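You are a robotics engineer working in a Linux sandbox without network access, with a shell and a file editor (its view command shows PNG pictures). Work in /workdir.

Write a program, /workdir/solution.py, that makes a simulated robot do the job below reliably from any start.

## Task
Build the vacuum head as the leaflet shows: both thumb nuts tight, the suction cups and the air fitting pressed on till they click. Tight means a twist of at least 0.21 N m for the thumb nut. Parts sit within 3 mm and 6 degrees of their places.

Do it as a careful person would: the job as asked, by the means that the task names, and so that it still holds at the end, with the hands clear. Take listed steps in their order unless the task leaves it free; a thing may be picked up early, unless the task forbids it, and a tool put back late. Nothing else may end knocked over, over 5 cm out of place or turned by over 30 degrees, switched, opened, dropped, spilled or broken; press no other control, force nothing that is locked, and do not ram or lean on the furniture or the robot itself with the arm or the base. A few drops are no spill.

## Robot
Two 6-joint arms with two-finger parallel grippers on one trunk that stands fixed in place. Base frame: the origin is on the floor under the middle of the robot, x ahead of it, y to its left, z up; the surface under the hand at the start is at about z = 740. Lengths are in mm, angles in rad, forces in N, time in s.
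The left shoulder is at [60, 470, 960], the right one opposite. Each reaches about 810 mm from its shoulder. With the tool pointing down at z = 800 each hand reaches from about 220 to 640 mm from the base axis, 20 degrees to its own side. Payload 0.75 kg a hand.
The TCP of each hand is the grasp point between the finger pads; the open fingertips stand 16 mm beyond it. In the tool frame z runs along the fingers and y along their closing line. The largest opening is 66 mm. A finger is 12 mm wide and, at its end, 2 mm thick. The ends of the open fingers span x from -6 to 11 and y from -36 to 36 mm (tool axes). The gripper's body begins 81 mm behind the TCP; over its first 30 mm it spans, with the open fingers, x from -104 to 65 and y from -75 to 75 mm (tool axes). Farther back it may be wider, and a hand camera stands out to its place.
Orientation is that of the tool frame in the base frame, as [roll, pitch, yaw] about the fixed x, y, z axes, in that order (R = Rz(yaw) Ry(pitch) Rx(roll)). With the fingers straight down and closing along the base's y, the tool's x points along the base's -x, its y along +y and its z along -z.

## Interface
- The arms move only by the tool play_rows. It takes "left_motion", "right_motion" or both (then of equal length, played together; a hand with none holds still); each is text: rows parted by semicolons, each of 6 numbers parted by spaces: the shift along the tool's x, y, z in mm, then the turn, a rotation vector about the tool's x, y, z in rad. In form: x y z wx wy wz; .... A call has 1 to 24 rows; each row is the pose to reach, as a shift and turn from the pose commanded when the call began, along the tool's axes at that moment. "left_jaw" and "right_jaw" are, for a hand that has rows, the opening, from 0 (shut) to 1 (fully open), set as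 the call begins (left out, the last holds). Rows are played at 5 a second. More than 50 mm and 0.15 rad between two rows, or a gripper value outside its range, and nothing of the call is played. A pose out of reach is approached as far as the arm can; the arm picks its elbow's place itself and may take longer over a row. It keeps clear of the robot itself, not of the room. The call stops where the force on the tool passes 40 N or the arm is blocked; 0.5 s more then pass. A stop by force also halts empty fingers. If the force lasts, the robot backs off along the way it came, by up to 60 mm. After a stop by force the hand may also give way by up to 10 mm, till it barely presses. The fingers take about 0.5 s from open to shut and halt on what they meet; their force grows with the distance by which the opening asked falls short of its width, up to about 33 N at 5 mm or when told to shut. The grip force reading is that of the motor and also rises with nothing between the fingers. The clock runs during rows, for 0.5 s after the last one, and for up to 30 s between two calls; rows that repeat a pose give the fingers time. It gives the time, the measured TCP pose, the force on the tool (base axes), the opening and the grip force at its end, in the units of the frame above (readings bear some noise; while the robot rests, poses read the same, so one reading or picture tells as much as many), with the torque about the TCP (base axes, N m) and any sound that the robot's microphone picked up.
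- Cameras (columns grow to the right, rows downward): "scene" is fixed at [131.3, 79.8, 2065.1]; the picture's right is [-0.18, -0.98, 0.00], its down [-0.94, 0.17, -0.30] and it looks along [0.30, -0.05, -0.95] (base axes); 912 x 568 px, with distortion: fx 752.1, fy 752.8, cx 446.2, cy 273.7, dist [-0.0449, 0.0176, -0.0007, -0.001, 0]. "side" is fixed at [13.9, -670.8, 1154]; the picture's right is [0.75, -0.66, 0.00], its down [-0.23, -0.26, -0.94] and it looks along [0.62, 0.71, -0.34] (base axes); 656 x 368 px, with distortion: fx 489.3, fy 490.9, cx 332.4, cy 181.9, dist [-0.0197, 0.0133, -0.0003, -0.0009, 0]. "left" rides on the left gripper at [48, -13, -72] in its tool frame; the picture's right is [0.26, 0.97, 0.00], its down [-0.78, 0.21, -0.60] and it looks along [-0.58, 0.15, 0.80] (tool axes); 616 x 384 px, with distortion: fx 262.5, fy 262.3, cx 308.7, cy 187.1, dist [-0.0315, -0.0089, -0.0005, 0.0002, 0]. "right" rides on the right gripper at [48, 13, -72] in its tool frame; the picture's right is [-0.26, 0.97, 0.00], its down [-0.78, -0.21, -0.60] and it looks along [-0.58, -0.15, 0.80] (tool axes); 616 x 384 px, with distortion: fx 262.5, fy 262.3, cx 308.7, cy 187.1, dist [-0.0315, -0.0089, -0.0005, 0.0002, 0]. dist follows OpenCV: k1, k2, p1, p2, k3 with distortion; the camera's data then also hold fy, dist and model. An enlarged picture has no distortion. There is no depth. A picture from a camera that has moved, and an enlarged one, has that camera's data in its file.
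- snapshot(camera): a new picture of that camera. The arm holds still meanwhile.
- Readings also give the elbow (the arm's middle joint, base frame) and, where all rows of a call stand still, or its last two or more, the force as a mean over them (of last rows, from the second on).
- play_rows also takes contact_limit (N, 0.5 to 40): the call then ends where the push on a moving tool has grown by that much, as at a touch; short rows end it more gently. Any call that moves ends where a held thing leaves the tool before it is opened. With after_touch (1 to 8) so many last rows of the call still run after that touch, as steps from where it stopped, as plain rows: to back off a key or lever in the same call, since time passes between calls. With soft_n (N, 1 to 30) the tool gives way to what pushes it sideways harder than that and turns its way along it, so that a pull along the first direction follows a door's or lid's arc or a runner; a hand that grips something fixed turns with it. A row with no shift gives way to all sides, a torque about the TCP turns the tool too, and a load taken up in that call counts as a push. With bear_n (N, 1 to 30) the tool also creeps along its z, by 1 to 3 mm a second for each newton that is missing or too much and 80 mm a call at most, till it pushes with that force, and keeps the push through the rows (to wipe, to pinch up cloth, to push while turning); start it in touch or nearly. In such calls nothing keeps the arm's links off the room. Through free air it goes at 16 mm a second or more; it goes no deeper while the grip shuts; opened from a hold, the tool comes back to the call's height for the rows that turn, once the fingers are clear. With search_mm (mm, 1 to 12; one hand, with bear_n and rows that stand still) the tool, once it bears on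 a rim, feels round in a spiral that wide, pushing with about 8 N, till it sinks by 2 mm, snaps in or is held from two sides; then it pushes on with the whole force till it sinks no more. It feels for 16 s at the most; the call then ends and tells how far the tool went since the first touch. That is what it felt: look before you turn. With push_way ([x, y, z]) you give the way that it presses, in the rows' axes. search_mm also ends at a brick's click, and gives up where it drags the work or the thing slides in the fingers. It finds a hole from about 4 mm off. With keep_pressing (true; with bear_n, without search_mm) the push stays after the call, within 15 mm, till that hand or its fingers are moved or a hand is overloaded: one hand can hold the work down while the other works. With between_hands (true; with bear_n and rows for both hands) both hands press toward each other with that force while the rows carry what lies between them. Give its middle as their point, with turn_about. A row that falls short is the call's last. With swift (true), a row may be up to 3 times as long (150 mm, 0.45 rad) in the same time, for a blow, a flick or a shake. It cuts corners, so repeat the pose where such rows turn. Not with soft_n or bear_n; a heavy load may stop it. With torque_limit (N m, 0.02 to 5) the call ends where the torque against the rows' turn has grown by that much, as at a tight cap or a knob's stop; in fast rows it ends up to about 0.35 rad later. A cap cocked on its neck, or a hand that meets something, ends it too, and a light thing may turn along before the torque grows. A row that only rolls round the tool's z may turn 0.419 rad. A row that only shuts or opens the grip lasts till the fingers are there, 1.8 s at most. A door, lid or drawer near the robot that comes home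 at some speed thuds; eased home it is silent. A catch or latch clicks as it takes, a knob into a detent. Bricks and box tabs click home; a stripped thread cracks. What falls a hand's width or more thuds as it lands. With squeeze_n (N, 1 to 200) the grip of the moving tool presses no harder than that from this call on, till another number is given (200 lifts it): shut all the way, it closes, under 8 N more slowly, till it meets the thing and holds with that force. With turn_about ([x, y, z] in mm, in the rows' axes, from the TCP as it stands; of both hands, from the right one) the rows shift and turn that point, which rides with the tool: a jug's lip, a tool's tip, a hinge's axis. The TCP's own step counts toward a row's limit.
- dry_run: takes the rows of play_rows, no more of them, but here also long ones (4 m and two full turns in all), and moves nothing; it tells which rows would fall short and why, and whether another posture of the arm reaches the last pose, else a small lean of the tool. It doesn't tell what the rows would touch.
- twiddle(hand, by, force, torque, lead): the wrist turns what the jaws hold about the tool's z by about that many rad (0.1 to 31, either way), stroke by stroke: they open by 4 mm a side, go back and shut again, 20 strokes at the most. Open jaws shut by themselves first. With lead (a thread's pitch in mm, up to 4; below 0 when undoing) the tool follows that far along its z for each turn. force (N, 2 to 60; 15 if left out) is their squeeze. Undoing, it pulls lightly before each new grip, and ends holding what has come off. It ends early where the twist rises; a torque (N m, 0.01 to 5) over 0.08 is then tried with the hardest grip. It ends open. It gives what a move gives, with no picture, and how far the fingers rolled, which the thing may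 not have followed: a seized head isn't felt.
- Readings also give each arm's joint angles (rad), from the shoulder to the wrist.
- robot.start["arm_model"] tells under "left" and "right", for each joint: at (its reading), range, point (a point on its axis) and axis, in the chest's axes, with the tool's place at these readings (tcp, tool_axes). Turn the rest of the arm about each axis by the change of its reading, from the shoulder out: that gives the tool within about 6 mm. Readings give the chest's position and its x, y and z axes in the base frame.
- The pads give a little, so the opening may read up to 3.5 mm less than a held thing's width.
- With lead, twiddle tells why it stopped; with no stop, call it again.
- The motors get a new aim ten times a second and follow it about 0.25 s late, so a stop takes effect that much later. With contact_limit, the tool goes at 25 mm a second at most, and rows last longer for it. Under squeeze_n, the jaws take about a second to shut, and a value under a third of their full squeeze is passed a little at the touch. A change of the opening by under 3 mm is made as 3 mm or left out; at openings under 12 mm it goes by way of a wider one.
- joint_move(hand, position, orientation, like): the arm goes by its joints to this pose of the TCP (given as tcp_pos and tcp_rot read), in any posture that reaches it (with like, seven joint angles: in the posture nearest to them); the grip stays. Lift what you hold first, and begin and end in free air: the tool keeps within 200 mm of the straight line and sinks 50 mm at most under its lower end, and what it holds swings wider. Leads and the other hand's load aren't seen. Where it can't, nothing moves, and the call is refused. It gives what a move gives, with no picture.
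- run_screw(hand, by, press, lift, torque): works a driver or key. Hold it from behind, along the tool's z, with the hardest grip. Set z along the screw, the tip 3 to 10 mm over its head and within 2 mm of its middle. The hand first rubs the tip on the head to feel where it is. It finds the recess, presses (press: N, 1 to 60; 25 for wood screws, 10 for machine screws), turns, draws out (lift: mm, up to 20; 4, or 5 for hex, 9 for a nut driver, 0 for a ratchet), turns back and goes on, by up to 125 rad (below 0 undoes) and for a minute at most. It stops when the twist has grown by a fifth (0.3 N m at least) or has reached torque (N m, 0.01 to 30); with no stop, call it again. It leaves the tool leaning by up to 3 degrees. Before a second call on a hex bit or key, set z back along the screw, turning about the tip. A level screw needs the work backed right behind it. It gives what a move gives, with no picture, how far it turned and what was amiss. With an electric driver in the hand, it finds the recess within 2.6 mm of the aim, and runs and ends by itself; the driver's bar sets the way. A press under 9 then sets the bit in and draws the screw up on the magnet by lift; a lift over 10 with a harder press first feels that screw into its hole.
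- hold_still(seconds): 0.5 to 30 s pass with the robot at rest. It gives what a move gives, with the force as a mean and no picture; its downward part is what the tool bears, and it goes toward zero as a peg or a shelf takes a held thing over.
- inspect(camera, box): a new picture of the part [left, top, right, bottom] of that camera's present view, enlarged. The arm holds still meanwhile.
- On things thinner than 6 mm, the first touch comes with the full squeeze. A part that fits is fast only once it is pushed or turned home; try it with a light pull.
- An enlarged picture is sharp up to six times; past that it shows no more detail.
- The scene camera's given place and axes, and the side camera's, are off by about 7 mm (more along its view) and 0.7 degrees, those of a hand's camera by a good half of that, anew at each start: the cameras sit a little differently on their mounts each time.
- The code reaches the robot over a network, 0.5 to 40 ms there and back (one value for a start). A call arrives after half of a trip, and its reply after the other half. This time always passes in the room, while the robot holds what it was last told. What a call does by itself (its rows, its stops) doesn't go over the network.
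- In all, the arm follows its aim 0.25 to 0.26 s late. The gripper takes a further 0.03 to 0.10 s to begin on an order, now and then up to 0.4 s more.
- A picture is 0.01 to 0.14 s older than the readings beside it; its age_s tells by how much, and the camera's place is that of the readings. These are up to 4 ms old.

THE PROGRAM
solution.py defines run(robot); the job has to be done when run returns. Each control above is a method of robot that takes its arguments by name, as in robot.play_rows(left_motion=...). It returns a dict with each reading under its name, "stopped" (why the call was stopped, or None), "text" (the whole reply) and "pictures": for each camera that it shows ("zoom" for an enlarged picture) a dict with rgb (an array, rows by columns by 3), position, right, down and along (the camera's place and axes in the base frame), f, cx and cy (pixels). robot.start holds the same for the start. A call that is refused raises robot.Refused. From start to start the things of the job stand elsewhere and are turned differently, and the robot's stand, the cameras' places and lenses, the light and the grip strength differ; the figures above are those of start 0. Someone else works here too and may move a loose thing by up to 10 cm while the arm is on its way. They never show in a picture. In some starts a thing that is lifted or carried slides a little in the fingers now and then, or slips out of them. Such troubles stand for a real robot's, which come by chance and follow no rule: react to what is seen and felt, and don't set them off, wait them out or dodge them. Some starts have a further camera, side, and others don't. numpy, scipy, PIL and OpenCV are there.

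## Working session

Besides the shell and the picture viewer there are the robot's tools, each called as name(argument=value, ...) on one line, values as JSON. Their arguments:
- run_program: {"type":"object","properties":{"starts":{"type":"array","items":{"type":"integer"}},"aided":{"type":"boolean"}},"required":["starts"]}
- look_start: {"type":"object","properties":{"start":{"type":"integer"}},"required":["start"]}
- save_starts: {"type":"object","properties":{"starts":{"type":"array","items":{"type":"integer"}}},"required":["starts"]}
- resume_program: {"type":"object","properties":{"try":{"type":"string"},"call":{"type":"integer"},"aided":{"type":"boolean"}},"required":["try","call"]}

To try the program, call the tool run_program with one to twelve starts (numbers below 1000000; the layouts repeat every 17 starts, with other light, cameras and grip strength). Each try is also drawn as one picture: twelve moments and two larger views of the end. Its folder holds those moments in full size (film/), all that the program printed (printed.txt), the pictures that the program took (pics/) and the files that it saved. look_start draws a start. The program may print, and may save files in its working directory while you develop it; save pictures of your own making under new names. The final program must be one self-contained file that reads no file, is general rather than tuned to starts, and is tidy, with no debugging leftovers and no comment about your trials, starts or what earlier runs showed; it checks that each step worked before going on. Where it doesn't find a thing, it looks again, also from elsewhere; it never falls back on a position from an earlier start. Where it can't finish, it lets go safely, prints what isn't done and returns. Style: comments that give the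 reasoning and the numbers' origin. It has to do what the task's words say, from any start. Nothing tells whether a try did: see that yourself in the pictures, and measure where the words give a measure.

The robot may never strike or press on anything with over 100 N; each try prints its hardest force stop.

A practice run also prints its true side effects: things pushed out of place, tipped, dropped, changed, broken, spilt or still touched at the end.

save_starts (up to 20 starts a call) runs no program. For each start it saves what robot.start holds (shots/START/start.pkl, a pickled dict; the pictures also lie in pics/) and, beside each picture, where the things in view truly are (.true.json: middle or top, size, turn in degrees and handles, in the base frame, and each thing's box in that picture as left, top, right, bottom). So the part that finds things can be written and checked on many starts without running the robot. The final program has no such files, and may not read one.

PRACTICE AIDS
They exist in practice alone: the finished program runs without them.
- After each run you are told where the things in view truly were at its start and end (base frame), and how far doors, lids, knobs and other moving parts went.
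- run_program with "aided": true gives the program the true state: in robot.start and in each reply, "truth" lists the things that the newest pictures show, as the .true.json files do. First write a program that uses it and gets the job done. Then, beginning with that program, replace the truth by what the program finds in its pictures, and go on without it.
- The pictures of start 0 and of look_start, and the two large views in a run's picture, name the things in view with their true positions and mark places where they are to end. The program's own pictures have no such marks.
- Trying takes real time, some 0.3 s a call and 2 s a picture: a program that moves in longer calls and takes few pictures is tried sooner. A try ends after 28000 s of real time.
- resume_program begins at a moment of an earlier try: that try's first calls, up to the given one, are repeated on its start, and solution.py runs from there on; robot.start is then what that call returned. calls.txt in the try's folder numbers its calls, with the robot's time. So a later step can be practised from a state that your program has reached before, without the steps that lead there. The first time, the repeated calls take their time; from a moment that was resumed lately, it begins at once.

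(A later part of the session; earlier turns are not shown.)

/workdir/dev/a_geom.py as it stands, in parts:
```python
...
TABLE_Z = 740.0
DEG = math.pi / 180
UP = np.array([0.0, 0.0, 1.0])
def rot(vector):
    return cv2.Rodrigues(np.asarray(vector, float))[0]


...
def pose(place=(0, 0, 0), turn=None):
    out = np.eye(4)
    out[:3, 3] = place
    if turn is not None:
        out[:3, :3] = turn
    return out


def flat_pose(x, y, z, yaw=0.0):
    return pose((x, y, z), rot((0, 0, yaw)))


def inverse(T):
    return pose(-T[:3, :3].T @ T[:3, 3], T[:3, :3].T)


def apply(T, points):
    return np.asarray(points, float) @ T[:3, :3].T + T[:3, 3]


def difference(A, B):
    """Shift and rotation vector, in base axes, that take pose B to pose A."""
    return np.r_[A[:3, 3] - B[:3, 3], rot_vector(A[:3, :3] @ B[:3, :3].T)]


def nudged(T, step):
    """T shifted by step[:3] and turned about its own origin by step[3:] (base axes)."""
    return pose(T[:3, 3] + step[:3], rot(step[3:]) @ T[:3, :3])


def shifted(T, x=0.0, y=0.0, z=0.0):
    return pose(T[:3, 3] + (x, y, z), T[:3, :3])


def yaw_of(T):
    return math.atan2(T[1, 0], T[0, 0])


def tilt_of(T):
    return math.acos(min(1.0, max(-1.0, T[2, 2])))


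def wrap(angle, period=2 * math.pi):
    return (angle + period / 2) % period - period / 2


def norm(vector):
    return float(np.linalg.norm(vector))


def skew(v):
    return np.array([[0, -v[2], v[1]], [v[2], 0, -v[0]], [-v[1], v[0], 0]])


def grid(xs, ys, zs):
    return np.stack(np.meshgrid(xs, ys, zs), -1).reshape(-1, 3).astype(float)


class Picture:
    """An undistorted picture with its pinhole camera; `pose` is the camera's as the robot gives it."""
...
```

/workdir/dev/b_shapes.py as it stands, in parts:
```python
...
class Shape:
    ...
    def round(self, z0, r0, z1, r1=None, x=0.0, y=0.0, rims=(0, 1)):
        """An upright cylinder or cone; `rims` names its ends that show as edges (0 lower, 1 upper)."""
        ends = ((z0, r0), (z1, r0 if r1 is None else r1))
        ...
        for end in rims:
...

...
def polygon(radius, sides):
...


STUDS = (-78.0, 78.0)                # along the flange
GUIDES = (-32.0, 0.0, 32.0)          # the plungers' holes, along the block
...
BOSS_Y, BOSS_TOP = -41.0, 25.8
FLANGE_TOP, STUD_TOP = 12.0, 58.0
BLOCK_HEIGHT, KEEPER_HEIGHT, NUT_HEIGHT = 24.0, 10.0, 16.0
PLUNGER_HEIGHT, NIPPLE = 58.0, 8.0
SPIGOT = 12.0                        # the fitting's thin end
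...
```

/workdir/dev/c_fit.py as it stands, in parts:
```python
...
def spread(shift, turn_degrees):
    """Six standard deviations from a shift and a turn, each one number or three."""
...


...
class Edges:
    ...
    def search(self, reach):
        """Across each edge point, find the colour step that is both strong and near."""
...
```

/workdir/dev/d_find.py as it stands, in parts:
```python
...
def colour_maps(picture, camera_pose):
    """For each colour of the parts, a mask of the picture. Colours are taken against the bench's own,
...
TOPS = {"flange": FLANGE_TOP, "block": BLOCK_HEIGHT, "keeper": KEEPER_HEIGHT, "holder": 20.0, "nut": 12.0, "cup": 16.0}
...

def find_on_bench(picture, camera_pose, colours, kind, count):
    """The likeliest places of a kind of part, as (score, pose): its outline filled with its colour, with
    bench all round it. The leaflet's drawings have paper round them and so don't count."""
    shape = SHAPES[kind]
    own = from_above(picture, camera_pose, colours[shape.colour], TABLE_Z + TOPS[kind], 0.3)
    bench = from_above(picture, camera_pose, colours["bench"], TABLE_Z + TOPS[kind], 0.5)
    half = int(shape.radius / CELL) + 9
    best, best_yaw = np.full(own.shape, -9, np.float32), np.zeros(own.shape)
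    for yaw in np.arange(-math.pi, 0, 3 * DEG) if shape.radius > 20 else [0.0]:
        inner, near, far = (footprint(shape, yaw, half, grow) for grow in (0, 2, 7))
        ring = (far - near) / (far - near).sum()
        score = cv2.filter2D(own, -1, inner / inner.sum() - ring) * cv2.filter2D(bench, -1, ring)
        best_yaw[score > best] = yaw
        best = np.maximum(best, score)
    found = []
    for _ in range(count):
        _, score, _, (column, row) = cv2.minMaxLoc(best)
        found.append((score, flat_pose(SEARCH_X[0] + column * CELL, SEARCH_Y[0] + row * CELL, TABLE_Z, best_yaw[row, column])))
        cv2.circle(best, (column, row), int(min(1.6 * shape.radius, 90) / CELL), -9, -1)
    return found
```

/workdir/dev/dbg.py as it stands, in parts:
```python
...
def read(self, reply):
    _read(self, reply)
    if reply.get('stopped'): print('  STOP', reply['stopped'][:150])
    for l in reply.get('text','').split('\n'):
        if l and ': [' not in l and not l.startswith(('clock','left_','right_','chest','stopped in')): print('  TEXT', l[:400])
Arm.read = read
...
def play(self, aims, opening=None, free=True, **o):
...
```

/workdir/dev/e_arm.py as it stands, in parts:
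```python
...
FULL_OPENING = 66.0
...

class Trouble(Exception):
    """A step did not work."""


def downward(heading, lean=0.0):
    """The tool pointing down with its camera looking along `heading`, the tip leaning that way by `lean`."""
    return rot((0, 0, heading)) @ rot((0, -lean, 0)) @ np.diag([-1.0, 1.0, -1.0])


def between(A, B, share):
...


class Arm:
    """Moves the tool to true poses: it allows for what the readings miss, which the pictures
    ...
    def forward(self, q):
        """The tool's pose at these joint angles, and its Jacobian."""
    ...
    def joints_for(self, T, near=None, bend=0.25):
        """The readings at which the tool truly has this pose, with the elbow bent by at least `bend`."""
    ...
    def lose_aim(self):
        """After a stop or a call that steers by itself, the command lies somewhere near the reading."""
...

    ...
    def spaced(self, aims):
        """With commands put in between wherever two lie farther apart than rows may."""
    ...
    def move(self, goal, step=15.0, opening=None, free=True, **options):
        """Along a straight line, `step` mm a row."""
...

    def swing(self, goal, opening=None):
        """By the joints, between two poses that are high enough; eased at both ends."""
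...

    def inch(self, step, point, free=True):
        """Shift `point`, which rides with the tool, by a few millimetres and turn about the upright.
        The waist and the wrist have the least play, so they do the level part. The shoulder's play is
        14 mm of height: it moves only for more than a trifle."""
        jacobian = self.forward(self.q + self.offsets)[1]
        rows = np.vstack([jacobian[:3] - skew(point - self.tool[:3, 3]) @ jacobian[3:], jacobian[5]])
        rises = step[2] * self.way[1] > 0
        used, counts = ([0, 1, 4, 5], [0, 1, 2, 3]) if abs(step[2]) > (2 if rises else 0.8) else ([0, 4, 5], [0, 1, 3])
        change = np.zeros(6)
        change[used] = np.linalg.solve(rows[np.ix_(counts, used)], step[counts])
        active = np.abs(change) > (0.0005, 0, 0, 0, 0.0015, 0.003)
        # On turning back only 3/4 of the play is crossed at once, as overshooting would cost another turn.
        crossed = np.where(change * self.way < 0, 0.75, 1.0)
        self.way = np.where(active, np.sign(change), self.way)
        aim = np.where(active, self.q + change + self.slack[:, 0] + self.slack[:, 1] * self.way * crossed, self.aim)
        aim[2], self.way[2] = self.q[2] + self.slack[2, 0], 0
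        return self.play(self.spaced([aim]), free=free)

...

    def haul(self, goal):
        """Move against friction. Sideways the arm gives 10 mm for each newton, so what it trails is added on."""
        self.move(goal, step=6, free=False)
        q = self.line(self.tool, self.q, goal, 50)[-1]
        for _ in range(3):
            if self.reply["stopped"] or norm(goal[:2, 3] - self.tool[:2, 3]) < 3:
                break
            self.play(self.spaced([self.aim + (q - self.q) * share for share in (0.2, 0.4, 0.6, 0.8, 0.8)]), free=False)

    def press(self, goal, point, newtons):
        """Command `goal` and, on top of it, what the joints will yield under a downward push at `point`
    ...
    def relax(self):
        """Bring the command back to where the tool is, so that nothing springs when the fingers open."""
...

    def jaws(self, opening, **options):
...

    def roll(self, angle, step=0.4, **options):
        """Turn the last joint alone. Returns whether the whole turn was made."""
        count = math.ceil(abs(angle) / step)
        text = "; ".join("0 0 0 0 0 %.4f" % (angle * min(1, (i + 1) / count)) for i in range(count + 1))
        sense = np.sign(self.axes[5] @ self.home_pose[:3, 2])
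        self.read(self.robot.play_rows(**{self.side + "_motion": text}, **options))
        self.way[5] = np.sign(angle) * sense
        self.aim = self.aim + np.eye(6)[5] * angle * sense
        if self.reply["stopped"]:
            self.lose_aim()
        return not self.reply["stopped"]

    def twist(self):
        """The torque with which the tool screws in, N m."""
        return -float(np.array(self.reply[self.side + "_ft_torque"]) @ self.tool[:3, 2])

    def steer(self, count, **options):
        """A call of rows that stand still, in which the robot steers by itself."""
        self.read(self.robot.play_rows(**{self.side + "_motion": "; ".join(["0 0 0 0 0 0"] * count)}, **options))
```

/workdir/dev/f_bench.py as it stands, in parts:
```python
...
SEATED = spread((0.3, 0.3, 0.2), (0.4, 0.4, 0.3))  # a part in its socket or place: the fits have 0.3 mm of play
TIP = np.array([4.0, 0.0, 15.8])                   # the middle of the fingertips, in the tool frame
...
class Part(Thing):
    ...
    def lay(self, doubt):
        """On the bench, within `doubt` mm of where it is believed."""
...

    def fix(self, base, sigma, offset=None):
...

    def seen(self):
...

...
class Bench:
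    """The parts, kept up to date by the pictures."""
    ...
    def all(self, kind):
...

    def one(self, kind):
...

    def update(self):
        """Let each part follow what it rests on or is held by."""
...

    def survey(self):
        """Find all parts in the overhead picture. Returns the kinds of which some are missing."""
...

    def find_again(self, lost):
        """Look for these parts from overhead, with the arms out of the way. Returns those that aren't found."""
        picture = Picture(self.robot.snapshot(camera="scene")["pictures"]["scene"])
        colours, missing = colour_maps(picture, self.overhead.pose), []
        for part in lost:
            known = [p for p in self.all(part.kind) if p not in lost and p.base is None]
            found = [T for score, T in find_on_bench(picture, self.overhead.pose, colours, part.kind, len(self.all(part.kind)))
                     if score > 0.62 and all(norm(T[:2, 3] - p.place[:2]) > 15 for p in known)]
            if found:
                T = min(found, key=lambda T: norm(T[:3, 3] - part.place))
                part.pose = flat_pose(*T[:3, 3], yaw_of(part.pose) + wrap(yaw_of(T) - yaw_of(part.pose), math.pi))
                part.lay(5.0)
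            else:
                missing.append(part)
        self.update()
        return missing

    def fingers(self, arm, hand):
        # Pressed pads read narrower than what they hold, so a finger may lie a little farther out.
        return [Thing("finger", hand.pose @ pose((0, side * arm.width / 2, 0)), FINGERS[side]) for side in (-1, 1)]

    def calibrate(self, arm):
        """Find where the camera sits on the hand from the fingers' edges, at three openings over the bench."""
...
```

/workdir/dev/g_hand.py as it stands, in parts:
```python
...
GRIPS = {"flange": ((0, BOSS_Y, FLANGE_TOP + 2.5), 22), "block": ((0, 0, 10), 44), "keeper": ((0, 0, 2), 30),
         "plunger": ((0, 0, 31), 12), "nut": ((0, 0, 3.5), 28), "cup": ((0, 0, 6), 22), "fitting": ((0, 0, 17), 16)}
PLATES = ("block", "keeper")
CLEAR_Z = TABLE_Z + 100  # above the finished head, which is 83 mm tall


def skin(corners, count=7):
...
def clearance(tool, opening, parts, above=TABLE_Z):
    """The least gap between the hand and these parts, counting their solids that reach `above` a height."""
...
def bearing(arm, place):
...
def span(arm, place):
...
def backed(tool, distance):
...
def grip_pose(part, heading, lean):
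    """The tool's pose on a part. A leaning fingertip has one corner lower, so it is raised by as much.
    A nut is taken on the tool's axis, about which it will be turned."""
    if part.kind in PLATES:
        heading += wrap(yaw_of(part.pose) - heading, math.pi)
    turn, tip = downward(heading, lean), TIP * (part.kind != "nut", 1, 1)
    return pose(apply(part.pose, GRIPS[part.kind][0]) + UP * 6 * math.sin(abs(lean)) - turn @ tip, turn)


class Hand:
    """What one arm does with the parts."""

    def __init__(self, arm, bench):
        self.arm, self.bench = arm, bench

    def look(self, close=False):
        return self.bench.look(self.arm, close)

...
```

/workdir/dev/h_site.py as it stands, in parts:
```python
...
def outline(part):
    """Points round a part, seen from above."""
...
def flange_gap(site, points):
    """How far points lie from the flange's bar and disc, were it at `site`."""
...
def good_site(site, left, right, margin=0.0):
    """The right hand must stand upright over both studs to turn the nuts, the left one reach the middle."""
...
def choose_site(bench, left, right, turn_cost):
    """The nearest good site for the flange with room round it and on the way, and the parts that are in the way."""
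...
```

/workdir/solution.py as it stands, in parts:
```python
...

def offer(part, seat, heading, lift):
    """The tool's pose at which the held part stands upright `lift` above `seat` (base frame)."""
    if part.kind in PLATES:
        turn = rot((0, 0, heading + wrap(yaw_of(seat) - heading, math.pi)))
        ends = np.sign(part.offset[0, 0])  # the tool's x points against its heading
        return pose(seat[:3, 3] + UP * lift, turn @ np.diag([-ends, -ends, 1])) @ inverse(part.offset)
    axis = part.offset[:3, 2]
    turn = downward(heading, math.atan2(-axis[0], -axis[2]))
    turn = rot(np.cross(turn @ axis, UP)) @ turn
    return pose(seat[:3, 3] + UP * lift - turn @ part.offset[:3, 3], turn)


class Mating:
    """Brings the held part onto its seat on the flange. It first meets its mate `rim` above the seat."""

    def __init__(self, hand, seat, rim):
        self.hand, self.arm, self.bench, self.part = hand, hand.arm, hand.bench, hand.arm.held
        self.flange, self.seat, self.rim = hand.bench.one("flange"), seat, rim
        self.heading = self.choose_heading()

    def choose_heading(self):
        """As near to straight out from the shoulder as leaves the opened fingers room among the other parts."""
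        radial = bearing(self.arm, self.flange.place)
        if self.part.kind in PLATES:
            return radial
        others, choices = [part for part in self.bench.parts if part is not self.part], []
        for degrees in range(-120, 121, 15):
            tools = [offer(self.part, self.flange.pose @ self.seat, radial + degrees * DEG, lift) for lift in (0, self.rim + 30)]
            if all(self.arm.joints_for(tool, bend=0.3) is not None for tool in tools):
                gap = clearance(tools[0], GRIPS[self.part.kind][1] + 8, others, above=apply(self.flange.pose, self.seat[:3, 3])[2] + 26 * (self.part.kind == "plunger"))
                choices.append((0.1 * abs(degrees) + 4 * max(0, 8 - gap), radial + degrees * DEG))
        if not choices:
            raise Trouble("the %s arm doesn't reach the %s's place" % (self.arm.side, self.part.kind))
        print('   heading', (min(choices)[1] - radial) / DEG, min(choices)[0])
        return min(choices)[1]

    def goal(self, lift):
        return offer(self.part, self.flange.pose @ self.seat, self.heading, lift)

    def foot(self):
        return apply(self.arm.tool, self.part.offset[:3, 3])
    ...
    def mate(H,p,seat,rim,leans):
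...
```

View /workdir/m1.png

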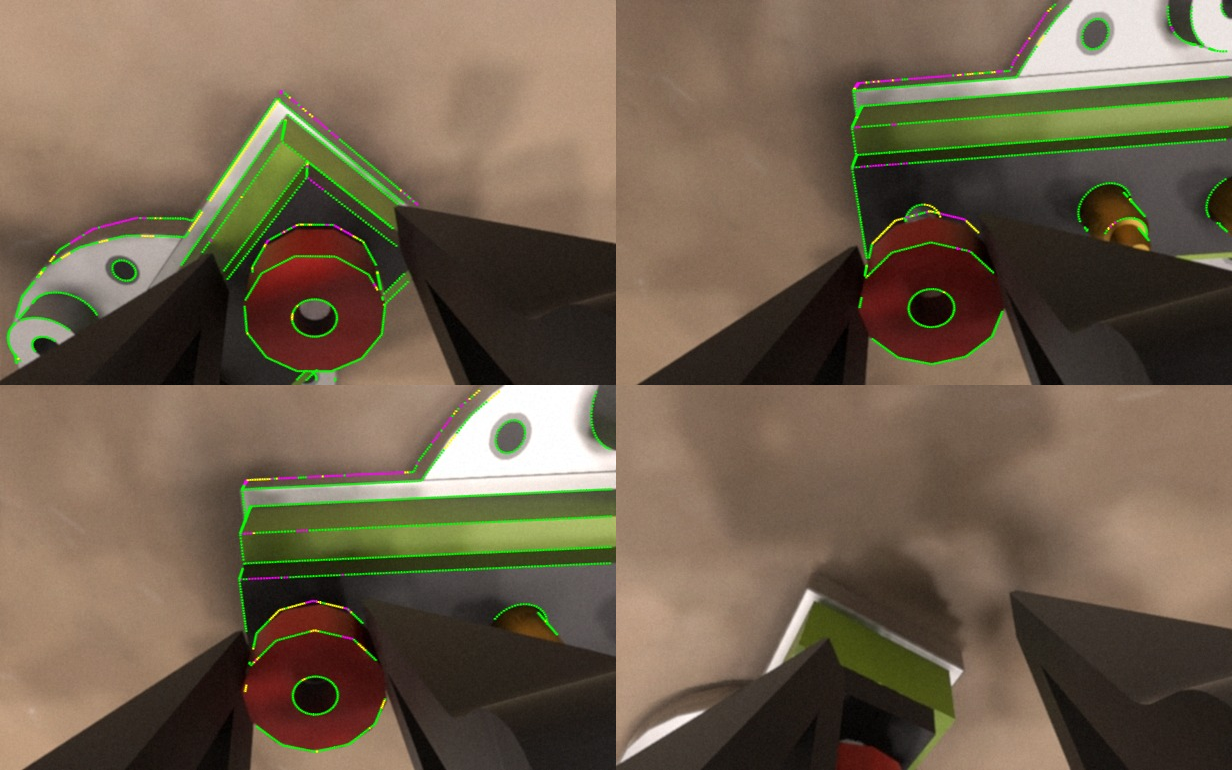

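```bash
cd /workdir && python3 - <<'E'
s=open('dev/e_arm.py').read()
s=s.replace('''class Trouble(Exception):
    """A step did not work."""
''','''class Trouble(Exception):
    """A step did not work. `lost` is the part, if any, that isn't where it was believed to be."""

    def __init__(self, text, lost=None):
        super().__init__(text)
        self.lost = lost
''')
a=s.index("    def inch(self"); b=s.index("    def haul(self")
s=s[:a]+'''    def inch(self, step, point, free=True, push=0.0):
        """Shift `point`, which rides with the tool, by a few millimetres and turn about the upright.
        The waist and the wrist have the least play, so they do the level part. The shoulder's play is
        14 mm of height: it moves only for more than a trifle, and is commanded `push` mm deeper."""
        jacobian = self.forward(self.q + self.offsets)[1]
        rows = np.vstack([jacobian[:3] - skew(point - self.tool[:3, 3]) @ jacobian[3:], jacobian[5]])
        turns_back = step[2] * self.way[1] > 0
        used, counts = ([0, 1, 4, 5], [0, 1, 2, 3]) if abs(step[2]) > (2 if turns_back else 0.8) or not free else ([0, 4, 5], [0, 1, 3])
        change = np.zeros(6)
        change[used] = np.linalg.solve(rows[np.ix_(counts, used)], step[counts])
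        change[1] -= push / rows[2, 1]
        active = np.abs(change) > (0.0005, 0, 0, 0, 0.0015, 0.003)
        # On turning back only 3/4 of the play is crossed at once, as overshooting would cost another turn.
        crossed = np.where(change * self.way < 0, 0.75, 1.0)
        self.way = np.where(active, np.sign(change), self.way)
        aim = np.where(active, self.q + change + self.slack[:, 0] + self.slack[:, 1] * self.way * crossed, self.aim)
        aim[2], self.way[2] = self.q[2] + self.slack[2, 0], 0
        return self.play(self.spaced([aim]), free=free)

    def error(self, goal, point):
        """What `point` (tool frame) lacks in x, y and z, and the tool in its turn about the upright."""
        return np.r_[apply(goal, point) - apply(self.tool, point), difference(goal, self.tool)[5]]

    def settle(self, goal, point, across=1.0, height=2.0, turn=0.6 * DEG, tries=6):
        """Inch the tool till `point` (tool frame) lies where it does at `goal`."""
        for _ in range(tries):
            error = self.error(goal, point)
            if norm(error[:2]) < across and abs(error[2]) < height and abs(error[3]) < turn:
                return True
            self.inch(error, apply(self.tool, point))
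        return False

    def sink(self, goal, point):
        """Straight down to `goal` in steps of 1.5 mm, so that the tool keeps its place within a millimetre and
        presses only with some 6 N on what stops it. Returns whether it got there."""
        stalls = 0
        for _ in range(20):
            error = self.error(goal, point)
            if error[2] > -0.5 or stalls == 3:
                break
            self.inch(np.r_[error[:2], -1.5, error[3]], apply(self.tool, point), free=False, push=1.2 * stalls)
            stalls = stalls + 1 if self.error(goal, point)[2] - error[2] < 0.5 else 0
        return self.error(goal, point)[2] > -0.5

'''+s[b:]
a=s.index("    def roll(self"); b=s.index("    def twist(self")
s=s[:a]+'''    def roll(self, angle, step=0.4, **options):
        """Turn the last joint alone. Returns whether the whole turn was made."""
        count = max(1, math.ceil(abs(angle) / step))
        text = "; ".join("0 0 0 0 0 %.4f" % (angle * min(1, (i + 1) / count)) for i in range(count + 1))
        self.read(self.robot.play_rows(**{self.side + "_motion": text}, **options))
        self.way[5], self.aim = np.sign(angle), self.aim + np.eye(6)[5] * angle
        if self.reply["stopped"]:
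            self.lose_aim()
        return not self.reply["stopped"]

'''+s[b:]
a=s.index("    def steer(self")
s=s[:a]+'''    def search(self, width, newtons):
        """The robot's own spiral search, pressing straight down."""
        self.read(self.robot.play_rows(**{self.side + "_motion": "; ".join(["0 0 0 0 0 0"] * 5)}, bear_n=newtons,
                                       search_mm=width, push_way=list(self.tool[:3, :3].T @ -UP)))
        self.lose_aim()
'''
open('dev/e_arm.py','w').write(s)

s=open('dev/d_find.py').read()
s=s.replace('''def find_on_bench(picture, camera_pose, colours, kind, count):''','''def find_on_bench(picture, camera_pose, colours, kind, count, colour=None):''')
s=s.replace("colours[shape.colour], TABLE_Z + TOPS[kind], 0.3)","colours[shape.colour] if colour is None else colour, TABLE_Z + TOPS[kind], 0.3)")
open('dev/d_find.py','w').write(s)

s=open('dev/f_bench.py').read()
a=s.index("    def find_again(self"); b=s.index("    def fingers(self")
s=s[:a]+'''    def find_again(self, part):
        """Look for a part from overhead, with the arms out of the way. Returns whether it was found."""
        picture = Picture(self.robot.snapshot(camera="scene")["pictures"]["scene"])
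        colours = colour_maps(picture, self.overhead.pose)
        if part.kind not in TOPS:
            return False
        # What has been built on the flange hides its colour, but keeps within its outline.
        colour = ~colours["bench"] if part.kind == "flange" and self.one("block").base else None
        known = [other for other in self.all(part.kind) if other is not part and other.base is None]
        found = [T for score, T in find_on_bench(picture, self.overhead.pose, colours, part.kind, len(known) + 2, colour)
                 if score > 0.5 and all(norm(T[:2, 3] - other.place[:2]) > 15 for other in known)]
        if found:
            T = min(found, key=lambda T: norm(T[:3, 3] - part.place))
            part.pose = flat_pose(*T[:3, 3], yaw_of(part.pose) + wrap(yaw_of(T) - yaw_of(part.pose), math.pi))
            part.lay(5.0)
            self.update()
        return bool(found)

'''+s[b:]
open('dev/f_bench.py','w').write(s)

s=open('dev/g_hand.py').read()
a=s.index("class Hand:")
s=s[:a]+'''def offer(part, seat, heading, lift):
    """The tool's pose at which the held part stands upright `lift` above `seat` (base frame)."""
    if part.kind in PLATES:
        turn = rot((0, 0, heading + wrap(yaw_of(seat) - heading, math.pi)))
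        ends = np.sign(part.offset[0, 0])  # the tool's x points against its heading
        return pose(seat[:3, 3] + UP * lift, turn @ np.diag([-ends, -ends, 1])) @ inverse(part.offset)
    axis = part.offset[:3, 2]
    turn = downward(heading, math.atan2(-axis[0], -axis[2]))
    turn = rot(np.cross(turn @ axis, UP)) @ turn
    return pose(seat[:3, 3] + UP * lift - turn @ part.offset[:3, 3], turn)


class Hand:
    """What one arm does with the parts."""

    def __init__(self, arm, bench):
        self.arm, self.bench, self.parked = arm, bench, False

    def look(self, close=False):
        return self.bench.look(self.arm, close)

    def see(self, part, close=False):
        """Look, and insist on seeing this part."""
        if not (self.look(close) and part.seen()):
            raise Trouble("the %s is not where it was" % part.kind, part)

    def lowest(self):
        """The height of the fingertips or of what hangs from them."""
        self.bench.update()
        return min([apply(self.arm.tool, TIP)[2]] + ([self.arm.held.place[2]] if self.arm.held else []))

    def travel(self, goal, opening=None):
        """Up, across above everything, and down."""
        arm, self.parked = self.arm, False
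        hanging = arm.tool[2, 3] - self.lowest()
        if norm(goal[:2, 3] - arm.tool[:2, 3]) > 25 or norm(difference(goal, arm.tool)[3:]) > 0.3:
            if self.lowest() < CLEAR_Z - 5:
                arm.move(self.within_reach(shifted(arm.tool, z=CLEAR_Z - self.lowest())))
            arm.swing(self.within_reach(shifted(goal, z=max(0, CLEAR_Z + hanging - goal[2, 3]))), opening)
        arm.move(goal, opening=opening)

    def within_reach(self, tool):
        """The pose, drawn toward the shoulder if need be."""
        inward = -rot((0, 0, bearing(self.arm, tool[:3, 3])))[:, 0]
        for distance in range(0, 61, 5):
            if self.arm.joints_for(shifted(tool, *distance * inward)) is not None:
                return shifted(tool, *distance * inward)
        return tool

    def park(self):
        """Beside the bench, out of the overhead camera's way and the other arm's."""
        if not self.parked:
            self.travel(pose((300, math.copysign(620, self.arm.shoulder[1]), 980), downward(0)))
            self.parked = True

    def view(self, part, turn=0.0):
        """Look at a part from 13 cm above the bench, with the open fingers on either side of it."""
        tool = backed(pose(part.place + UP * 40, downward(bearing(self.arm, part.place) + turn, 0.2)), 80)
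        self.travel(self.within_reach(tool), FULL_OPENING)
        self.see(part)

    def reaches(self, tool):
        return all(self.arm.joints_for(T, bend=0.5) is not None for T in (tool, backed(tool, 50)))

    def choose_grip(self, part):
        """(cost, heading, lean) of the most upright grip that is in reach and clear of the other parts."""
        radial, opening = bearing(self.arm, part.place), min(FULL_OPENING, GRIPS[part.kind][1] + 14)
        others = [other for other in self.bench.parts if other is not part and other is not part.base]
        headings = [yaw_of(part.pose), yaw_of(part.pose) + math.pi] if part.kind in PLATES else radial + np.arange(-120, 121, 15) * DEG
        choices = []
        for heading in headings:
            for lean in range(LEAST_LEAN[part.kind], 41, 4):
                tool = grip_pose(part, heading, lean * DEG)
                if self.reaches(tool):
                    gap = clearance(tool, opening, others)
                    choices.append((lean + 0.1 * abs(wrap(heading - radial)) / DEG + 6 * max(0, 8 - gap), heading, lean * DEG))
                    break
        return min(choices, default=(math.inf, None, None))

    def grips(self, part):
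        """The pads give by up to 3.5 mm, and a cup squashes to half its width."""
        width = GRIPS[part.kind][1]
        return (7 if part.kind == "cup" else width - 5) < self.arm.width < width + 2

    def close_on(self, part):
        """Go down round a part and shut the fingers on it."""
        arm, (cost, *grip) = self.arm, self.choose_grip(part)
        if cost == math.inf:
            raise Trouble("the %s hand doesn't reach the %s" % (arm.side, part.kind))
        self.travel(backed(grip_pose(part, *grip), 70), min(FULL_OPENING, GRIPS[part.kind][1] + 16))
        self.see(part)
        above = part.shape.high[2] - GRIPS[part.kind][0][2] if part.kind != "flange" else 10
        arm.move(backed(grip_pose(part, *grip), above + 6))
        self.see(part)
        goal = grip_pose(part, *grip)
        arm.move(backed(goal, 3), step=8)
        arm.settle(goal, TIP, across=1.3, height=1.3, turn=DEG)
        arm.jaws(0)
        if not self.grips(part):
            raise Trouble("the fingers missed the %s" % part.kind, part)

    def pick(self, part):
        arm = self.arm
        self.close_on(part)
        # While the part still stands, its height is known, so the picture tells exactly where it is in the hand.
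        part.sigma = np.maximum(part.sigma, spread((2, 2, 0.2), (0.7, 0.7, 1.5 if part.kind in PLATES else 0.1)))
        self.look()
        part.fix(self.bench.hands[arm], spread((0.7, 0.5, 0.4), (1, 1, 1 if part.kind in PLATES else 0.1)))
        arm.held = part
        arm.move(self.within_reach(shifted(arm.tool, z=30)), step=6, free=False)
        self.check_hold()

    def check_hold(self):
        part = self.arm.held
        if not self.grips(part):
            self.bench.update()
            self.arm.held = None
            part.lay(5.0)
            raise Trouble("the %s slipped out of the fingers" % part.kind, part)

    def let_go(self, part):
        arm = self.arm
        arm.relax()
        arm.jaws(min(FULL_OPENING, GRIPS[part.kind][1] + 8))
        arm.held = None
        arm.move(self.within_reach(backed(arm.tool, 45)), step=8)

    def put_down(self, place):
        """Set the held part on the bench."""
        arm, part = self.arm, self.arm.held
        spot, heading = flat_pose(*place, TABLE_Z, yaw_of(part.pose)), bearing(arm, place)
        self.travel(offer(part, spot, heading, 25))
        self.look()
        self.check_hold()
        arm.move(offer(part, spot, heading, 7), step=6)
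        arm.sink(offer(part, spot, heading, -6), part.offset[:3, 3])
        self.bench.update()
        part.lay(3.0)
        self.let_go(part)
        self.see(part)

    def drag(self, flange, site):
        """Slide the flange by its boss. It swivels a little in the fingers, so the turn is overdone by 40 %."""
        arm = self.arm
        self.close_on(flange)
        self.look()
        end = site @ inverse(flange.pose) @ arm.tool
        arm.haul(nudged(end, np.r_[0, 0, 1, 0, 0, 0.4 * difference(end, arm.tool)[5]]))
        flange.pose = site
        flange.lay(5.0)
        self.let_go(flange)

    def rake(self, plate):
        """Draw a plate that lies crosswise beyond reach 9 cm nearer, with the open fingers behind it."""
        arm, radial = self.arm, bearing(self.arm, plate.place)
        heading = radial + wrap(yaw_of(plate.pose) + math.pi / 2 - radial, math.pi)
        ahead = rot((0, 0, heading))[:, 0]

        def behind(lean):
            turn = downward(heading, lean * DEG)
            return pose(plate.place + ahead * (plate.shape.high[1] + 20) + UP * 6 - turn @ TIP, turn)

        lean = next((lean for lean in range(8, 37, 4) if self.reaches(behind(lean))), None)
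        if lean is None:
            raise Trouble("the %s lies beyond reach" % plate.kind)
        self.travel(backed(behind(lean), 60), FULL_OPENING)
        self.see(plate)
        arm.move(shifted(behind(lean), z=plate.shape.high[2] + 8))
        self.see(plate)
        arm.move(behind(lean), step=6)
        arm.settle(behind(lean), TIP, across=3, height=1.3, turn=3 * DEG)
        arm.haul(shifted(behind(lean), *-100 * ahead))
        plate.pose = shifted(plate.pose, *-90 * ahead)
        plate.lay(5.0)
        arm.relax()
        arm.move(shifted(arm.tool, *(8 * ahead + 40 * UP)), step=8)
'''
s=s.replace('''PLATES = ("block", "keeper")
''','''PLATES = ("block", "keeper")
# Leaning the tip ahead brings the camera lower, so that it sees the part's foot and where it is to go (degrees).
LEAST_LEAN = {"flange": 0, "block": 8, "keeper": 4, "plunger": 12, "nut": 0, "cup": 8, "fitting": 8}
''')
s=s.replace('''    """The tool's pose on a part. A leaning fingertip has one corner lower, so it is raised by as much.
    A nut is taken on the tool's axis, about which it will be turned."""''','''    """The tool's pose on a part. A leaning fingertip has one corner lower, so it is raised by as much."""''')
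s=s.replace('''turn, tip = downward(heading, lean), TIP * (part.kind != "nut", 1, 1)''','''turn = downward(heading, lean)''').replace("- turn @ tip, turn)","- turn @ TIP, turn)")
open('dev/g_hand.py','w').write(s)

s=open('dev/h_site.py').read()
s+='''

def choose_spot(bench, part, arm, site):
    """The nearest place in easy reach where a small part is clear of the others and of the flange's way."""
    flange = bench.one("flange")
    spots = grid(range(280, 620, 10), range(-450, 451, 10), [0])[:, :2]
    gaps = cKDTree(np.vstack([outline(other) for other in bench.parts if other is not part])).query(spots)[0]
    for share in np.linspace(0, 1, 8):
        gaps = np.minimum(gaps, flange_gap(between(flange.pose, site, share), spots) - 15)
    spans = np.linalg.norm(spots - arm.shoulder[:2], axis=1)
    costs = np.linalg.norm(spots - part.place[:2], axis=1) + 20 * np.maximum(0, 55 - gaps) + 20 * np.maximum(0, np.abs(spans - 430) - 100)
    return spots[costs.argmin()]
'''
open('dev/h_site.py','w').write(s)
E
cat > dev/i_fit.py <<'E'


# ---------------------------------------------------------------- fitting a part to the head

# How high above its seat a part first meets its mate, and how much deeper it is surely caught.
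RIMS = {"block": (STUD_TOP - FLANGE_TOP, 5), "plunger": (BLOCK_HEIGHT, 4), "keeper": (26, 8), "nut": (12, 4),
        "cup": (NIPPLE, 3), "fitting": (SPIGOT, 3)}


class Mating:
    """Brings the held part onto its seat, a pose in the flange's frame."""

    def __init__(self, hand, seat):
        self.hand, self.arm, self.bench, self.part = hand, hand.arm, hand.bench, hand.arm.held
        self.flange, self.seat = hand.bench.one("flange"), seat
        self.rim, self.depth = RIMS[self.part.kind]
        self.heading = self.choose_heading()

    def choose_heading(self):
        """As near to straight out from the shoulder as leaves the opened fingers room among the other parts."""
        radial = bearing(self.arm, self.flange.place)
        if self.part.kind in PLATES:
            return radial
        others, choices = [part for part in self.bench.parts if part is not self.part], []
        above = TABLE_Z + self.seat[2, 3] + (BLOCK_HEIGHT if self.part.kind == "plunger" else 0)
        for degrees in range(-120, 121, 15):
            tools = [offer(self.part, self.flange.pose @ self.seat, radial + degrees * DEG, lift) for lift in (0, self.rim + 30)]
            if all(self.arm.joints_for(tool, bend=0.3) is not None for tool in tools):
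                gap = clearance(tools[0], GRIPS[self.part.kind][1] + 8, others, above)
                choices.append((0.1 * abs(degrees) + 4 * max(0, 8 - gap), radial + degrees * DEG))
        if not choices:
            raise Trouble("the %s arm doesn't reach the %s's place" % (self.arm.side, self.part.kind))
        return min(choices)[1]

    @property
    def foot(self):
        return self.part.offset[:3, 3]

    def goal(self, lift):
        return offer(self.part, self.flange.pose @ self.seat, self.heading, lift)

    def lift(self):
        return -self.arm.error(self.goal(0), self.foot)[2]

    def miss(self):
        return norm(self.arm.error(self.goal(0), self.foot)[:2])

    def tilt(self):
        return tilt_of(self.arm.tool @ self.part.offset)

    def look(self, close=True):
        self.hand.check_hold()
        self.hand.see(self.flange, close)

    def line_up(self):
        self.hand.travel(self.goal(self.rim + 30))
        self.look(close=False)
        self.arm.move(self.goal(self.rim + 12), step=8)
        self.look()

    def hover(self, offset=(0, 0)):
        """Come to rest just over the mate."""
        arm, turn = self.arm, (0.25 if self.part.kind in PLATES else 3) * DEG
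        arm.move(shifted(self.goal(self.rim + 7), *offset), step=5)
        arm.settle(shifted(self.goal(self.rim + 4), *offset), self.foot, across=1.0, height=2.0, turn=2 * turn)
        self.look()
        arm.settle(shifted(self.goal(self.rim + 3.5), *offset), self.foot, across=0.5, height=2.0, turn=turn, tries=4)

    def caught(self):
        self.flange.lay(2.5)  # it slides easily
        self.look()
        return self.lift() < self.rim - self.depth + 1 and self.miss() < 3 and self.tilt() < (2 if self.part.kind in PLATES else 7) * DEG

    def back_off(self):
        self.arm.move(self.goal(self.rim + 13), step=5, free=False)
        self.look()

    def engage(self):
        """The chamfers catch from about 1.5 mm off. If the part misses twice, it is tried round about."""
        for attempt, offset in enumerate([(0, 0)] * 2 + list(polygon(1.4, 4))):
            self.hover(offset)
            self.arm.sink(shifted(self.goal(self.rim - self.depth - 0.5), *offset), self.foot)
            if self.caught():
                return
            if self.part.kind in ("plunger", "fitting"):
                self.arm.search(3, 6)
                if self.caught():
                    return
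            self.back_off()
        raise Trouble("the %s didn't find its way on" % self.part.kind)

    def lower(self):
        """Down to the seat. A plate that binds in the last centimetre drops home when it is let go."""
        for attempt in range(6):
            if self.lift() < (1.5 if attempt < 3 else 9):
                return
            self.arm.move(self.goal(max(-1.0 - 0.5 * attempt, self.lift() - 22)), step=3, free=False)
            self.flange.lay(2.0)
            self.look()
        raise Trouble("the %s sticks above its seat" % self.part.kind)

    def press_home(self):
        for newtons in (6, 12, 18, 24, 30, 30):
            self.arm.press(self.goal(self.lift()), self.foot, newtons)
            self.flange.lay(2.0)
            self.look()


SWEEP = 2.4         # a stroke rolls the wrist from -SWEEP to SWEEP, which keeps it 0.6 rad off its stops
NUT_OPENING = 40.0  # 6 mm clear of the nut on each side, and as much of the next plunger
TIGHT = 0.30        # N m: the 0.21 asked for, and room for the reading's error


class Screwing:
    """Runs a nut down its stud stroke by stroke, upright over it, and tightens it."""

    def __init__(self, hand, nut, seat):
        self.hand, self.arm, self.nut, self.seat, self.flange = hand, hand.arm, nut, seat, hand.bench.one("flange")
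        self.idle = []  # the twist read while the nut ran free: mostly the wrist's own friction

    def lift(self):
        return self.nut.offset[2, 3] - self.seat[2, 3]

    def goal(self, heading, above=0.0):
        """The tool's axis on the stud's, the fingertips 4 mm up the nut."""
        place = apply(self.flange.pose, self.seat[:3, 3]) + UP * (max(0, self.lift() / 2) + 4 + TIP[2] + above)
        return pose(place, downward(heading))

    def centre(self, across):
        arm = self.arm
        self.flange.lay(2.5)
        self.hand.see(self.flange, close=True)
        goal = self.goal(yaw_of(arm.tool) + math.pi)
        if norm(difference(goal, arm.tool)[3:]) > 1.3 * DEG:
            arm.move(goal, step=3)
        arm.settle(goal, np.array([0, 0, 10.0]), across=across, height=1.6, turn=1.0, tries=4)

    def run(self):
        arm, heading = self.arm, bearing(self.arm, self.flange.place)
        self.hand.travel(self.goal(heading, 45), NUT_OPENING)
        self.hand.see(self.flange)
        arm.move(self.goal(heading, 20), step=8)
        self.hand.see(self.flange, close=True)
        arm.move(self.goal(heading, 2), step=5)
        for _ in range(16):  # 7 mm of thread take 8 strokes
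            self.centre(2.0)
            arm.roll(-SWEEP - arm.q[5])
            self.centre(0.9)
            arm.jaws(0)
            if not self.hand.grips(self.nut):
                raise Trouble("the fingers missed the nut on its stud", self.flange)
            if arm.roll(SWEEP - arm.q[5], 0.4 if self.lift() > 2 else 0.22, torque_limit=0.15):
                self.idle.append(arm.twist())
            elif self.lift() < 2.5 and self.tighten():
                return
            arm.relax()
            arm.jaws(NUT_OPENING)
        raise Trouble("the nut didn't come tight")

    def tighten(self):
        """Turn on by 2 degrees at a time till the mean of three readings shows the twist."""
        arm, twists = self.arm, []
        while arm.q[5] < SWEEP + 0.4 and len(twists) < 40:
            arm.roll(0.035, 0.018)
            twists.append(arm.twist() - (np.median(self.idle) if self.idle else 0.06))
            if len(twists) >= 3 and np.mean(twists[-3:]) > TIGHT:
                return True
        return False
E
cat > dev/j_job.py <<'E'


# ---------------------------------------------------------------- the job

KEEPER_SEAT = FLANGE_TOP + BLOCK_HEIGHT
# The leaflet's steps in its order: the kind of part, and its seat on the flange.
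STEPS = ([("block", flat_pose(0, 0, FLANGE_TOP))]
         + [("plunger", flat_pose(x, 0, FLANGE_TOP)) for x in GUIDES[::-1]]
         + [("keeper", flat_pose(0, 0, KEEPER_SEAT))]
         + [("nut", flat_pose(x, 0, KEEPER_SEAT + KEEPER_HEIGHT)) for x in STUDS]
         + [("cup", flat_pose(x, 0, FLANGE_TOP + PLUNGER_HEIGHT - NIPPLE)) for x in GUIDES]
         + [("fitting", flat_pose(0, BOSS_Y, BOSS_TOP - SPIGOT))])
PLACED = spread((0.4, 0.4, 2), (0.7, 0.7, 15))  # a part on its mate, at a height yet to be seen


class Job:
    def __init__(self, robot):
        arms = [Arm(robot, side) for side in ("left", "right")]
        self.bench = Bench(robot, arms)
        self.left, self.right = self.hands = [Hand(arm, self.bench) for arm in arms]
        self.done = 0

    def use(self, hand):
        """Only one hand is over the bench at a time."""
        for other in self.hands:
            if other is not hand:
                other.park()
        return hand

    def prepare(self):
        self.use(None)
        missing = self.bench.survey()
        if missing:
            raise Trouble("not found: " + ", ".join(missing))
        self.flange = self.bench.one("flange")
        for hand, side in zip(self.hands, (1, -1)):
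            self.use(hand).travel(pose((350, side * 380, 900), downward(0)))
            self.bench.calibrate(hand.arm)
            place = self.flange.place[:2] + (-90, side * 120)
            hand.travel(pose((*place, 920), downward(bearing(hand.arm, place))))
            hand.look()

    def find(self, part):
        self.use(None)
        if not self.bench.find_again(part):
            raise Trouble("the %s can't be found" % part.kind, part)

    def hand_for(self, part):
        """The hand with the better grip on a part; None if neither reaches it."""
        costs = [hand.choose_grip(part)[0] + 0.01 * span(hand.arm, part.place) for hand in self.hands]
        return self.hands[int(np.argmin(costs))] if min(costs) < math.inf else None

    def place_flange(self):
        """Slide the flange to where both arms can work on it, clearing small parts out of its way first."""
        arms = self.left.arm, self.right.arm
        for attempt in range(6):
            if good_site(self.flange.pose, *arms, margin=15):
                return
            site, blocking = choose_site(self.bench, *arms, turn_cost=8 if attempt else 0.3)
            for part in blocking:
                hand = self.use(self.hand_for(part))
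                hand.pick(part)
                hand.put_down(choose_spot(self.bench, part, hand.arm, site))
            self.use(self.hand_for(self.flange)).drag(self.flange, site)
            self.find(self.flange)
            self.use(self.left).view(self.flange)
        raise Trouble("the flange doesn't come within reach")

    def fetch(self, part):
        for _ in range(3):
            hand = self.hand_for(part)
            if hand:
                self.use(hand).pick(part)
                return hand
            if part.kind not in PLATES:
                break
            self.use(min(self.hands, key=lambda hand: span(hand.arm, part.place))).rake(part)
            self.find(part)
        raise Trouble("the %s lies beyond reach" % part.kind)

    def attach(self, part, seat):
        hand = next((hand for hand in self.hands if hand.arm.held is part), None)
        if hand is None:
            self.place_flange()
            hand = self.fetch(part)
        mating = Mating(self.use(hand), seat)
        mating.line_up()
        mating.engage()
        if part.kind in ("cup", "fitting"):
            mating.press_home()
        elif part.kind != "nut":
            mating.lower()
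        part.fix(self.flange, PLACED, seat @ flat_pose(0, 0, max(0, mating.lift()) * (part.kind == "nut")))
        hand.let_go(part)
        self.flange.lay(2.5)
        hand.see(self.flange)

    def step(self, kind, seat):
        part = next(part for part in self.bench.all(kind) if part.base is not self.flange)
        for attempt in range(6):
            try:
                if part.base is not self.flange:
                    self.attach(part, seat)
                if kind == "nut":
                    Screwing(self.use(self.right), part, seat).run()
                    self.right.let_go(part)
                part.fix(self.flange, SEATED, seat if kind != "nut" else flat_pose(*seat[:3, 3], yaw_of(part.offset)))
                return
            except Trouble as trouble:
                print("Trying again:", trouble)
                self.recover(trouble)
        raise Trouble("the %s is not on" % kind)

    def recover(self, trouble):
        for hand in self.hands:
            arm = hand.arm
            if not hand.parked:
                if not arm.held and arm.width < FULL_OPENING - 5:
                    arm.relax()
                    arm.jaws(min(FULL_OPENING, arm.width + 10))
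                arm.move(hand.within_reach(shifted(arm.tool, z=30)), step=6, free=False)
        if trouble.lost:
            self.find(trouble.lost.base or trouble.lost)

    def run(self):
        self.prepare()
        for kind, seat in STEPS:
            self.step(kind, seat)
            self.done += 1


def run(robot):
    job = Job(robot)
    try:
        job.run()
    except Trouble as trouble:
        print("Not finished:", trouble)
    job.use(None)
E
cat >> dev/dbg.py <<'E'
def _trace(cls, name, after=None, before=None):
    f = getattr(cls, name)
    def g(self, *a, **k):
        if before: print(before(self, *a))
        r = f(self, *a, **k)
        if after: print(after(self, r, *a))
        return r
    setattr(cls, name, g)
def _say(what):
    def f(m, r, *a):
        A = m.arm; return '   %s%s: t %.0f lift %.1f (rim %.0f) err %s tilt %.1f F %s w %.1f' % (what, '' if r is None else ' ' + str(r), A.reply['clock'], m.lift(), m.rim,
            (A.error(m.goal(0), m.foot) * (1, 1, 1, 1 / DEG))[[0, 1, 3]].round(1), m.tilt() / DEG, A.force, A.width)
    return f
for _n in ('hover', 'caught', 'lower'): _trace(Mating, _n, _say(_n))
_ml = Mating.look
def _mlook(self, close=True):
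    _ml(self, close)
    if self.lift() < self.rim - 1 or self.part.kind in ('cup', 'fitting') and self.lift() < self.rim + 1.5: print(_say('seen')(self, None))
Mating.look = _mlook
_trace(Mating, 'choose_heading', lambda m, r: '   heading %.0f' % ((r - bearing(m.arm, m.flange.place)) / DEG))
_trace(Job, 'step', before=lambda j, k, s: '== %s %s t=%.0f' % (k, s[:3, 3], max(h.arm.reply['clock'] for h in j.hands)))
_trace(Job, 'attach', lambda j, r, p, s: '   attached %s at %s support %.2f/%d; flange %s %.1f' % (p.kind, p.offset[:3, 3], p.support, p.matched, j.flange.place[:2], yaw_of(j.flange.pose) / DEG))
_trace(Hand, 'close_on', lambda h, r, p: '   gripped %s by %s w %.1f lean %.0f' % (p.kind, h.arm.side, h.arm.width, (math.pi - tilt_of(h.arm.tool)) / DEG))
_trace(Bench, 'find_again', lambda b, r, p: '   find_again %s %s %s %.0f' % (p.kind, r, p.place[:2], yaw_of(p.pose) / DEG))
_trace(Arm, 'search', lambda a, r, *_: '   searched')
_trace(Arm, 'press', lambda a, r, g, p, n: '   press %d F %s' % (n, a.force))
_trace(Hand, 'rake', lambda h, r, p: '   raked'); _trace(Hand, 'put_down', lambda h, r, p: '   put down %s' % p); _trace(Hand, 'drag', lambda h, r, f, s: '   dragged to %s %.0f' % (s[:2, 3], yaw_of(s) / DEG))
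_roll = Arm.roll
def roll(self, angle, *a, **k):
    r = _roll(self, angle, *a, **k)
    if angle > 0: print('   roll %.2f %s q6 %.3f lag %.3f twist %.2f w %.1f F %s' % (angle, r, self.q[5], self.aim[5] - self.q[5], self.twist(), self.width, self.force))
    return r
Arm.roll = roll
_trace(Screwing, 'centre', lambda s, r, a: '   centre %.1f nut %s yaw %.0f err %s flange %s %.1f' % (a, s.nut.offset[:3, 3], yaw_of(s.nut.offset) / DEG, (difference(s.goal(yaw_of(s.arm.tool) + math.pi), s.arm.tool) * [1, 1, 1, 57, 57, 57])[:5].round(1), s.flange.place[:2], yaw_of(s.flange.pose) / DEG))
E
sed -i "s/'chest','stopped in'/'chest','stopped in','stops so far'/" dev/dbg.py
cat > dev/mk.sh <<'E'
#!/bin/bash
# usage: mk.sh [file...]   (library + given files -> solution.py)
cd /workdir/dev; cat a_geom.py b_shapes.py c_fit.py d_find.py e_arm.py f_bench.py g_hand.py h_site.py i_fit.py j_job.py "$@" > ../solution.py; python3 -m py_compile ../solution.py
E
dev/mk.sh dbg.py
```

```text
(no output)
```

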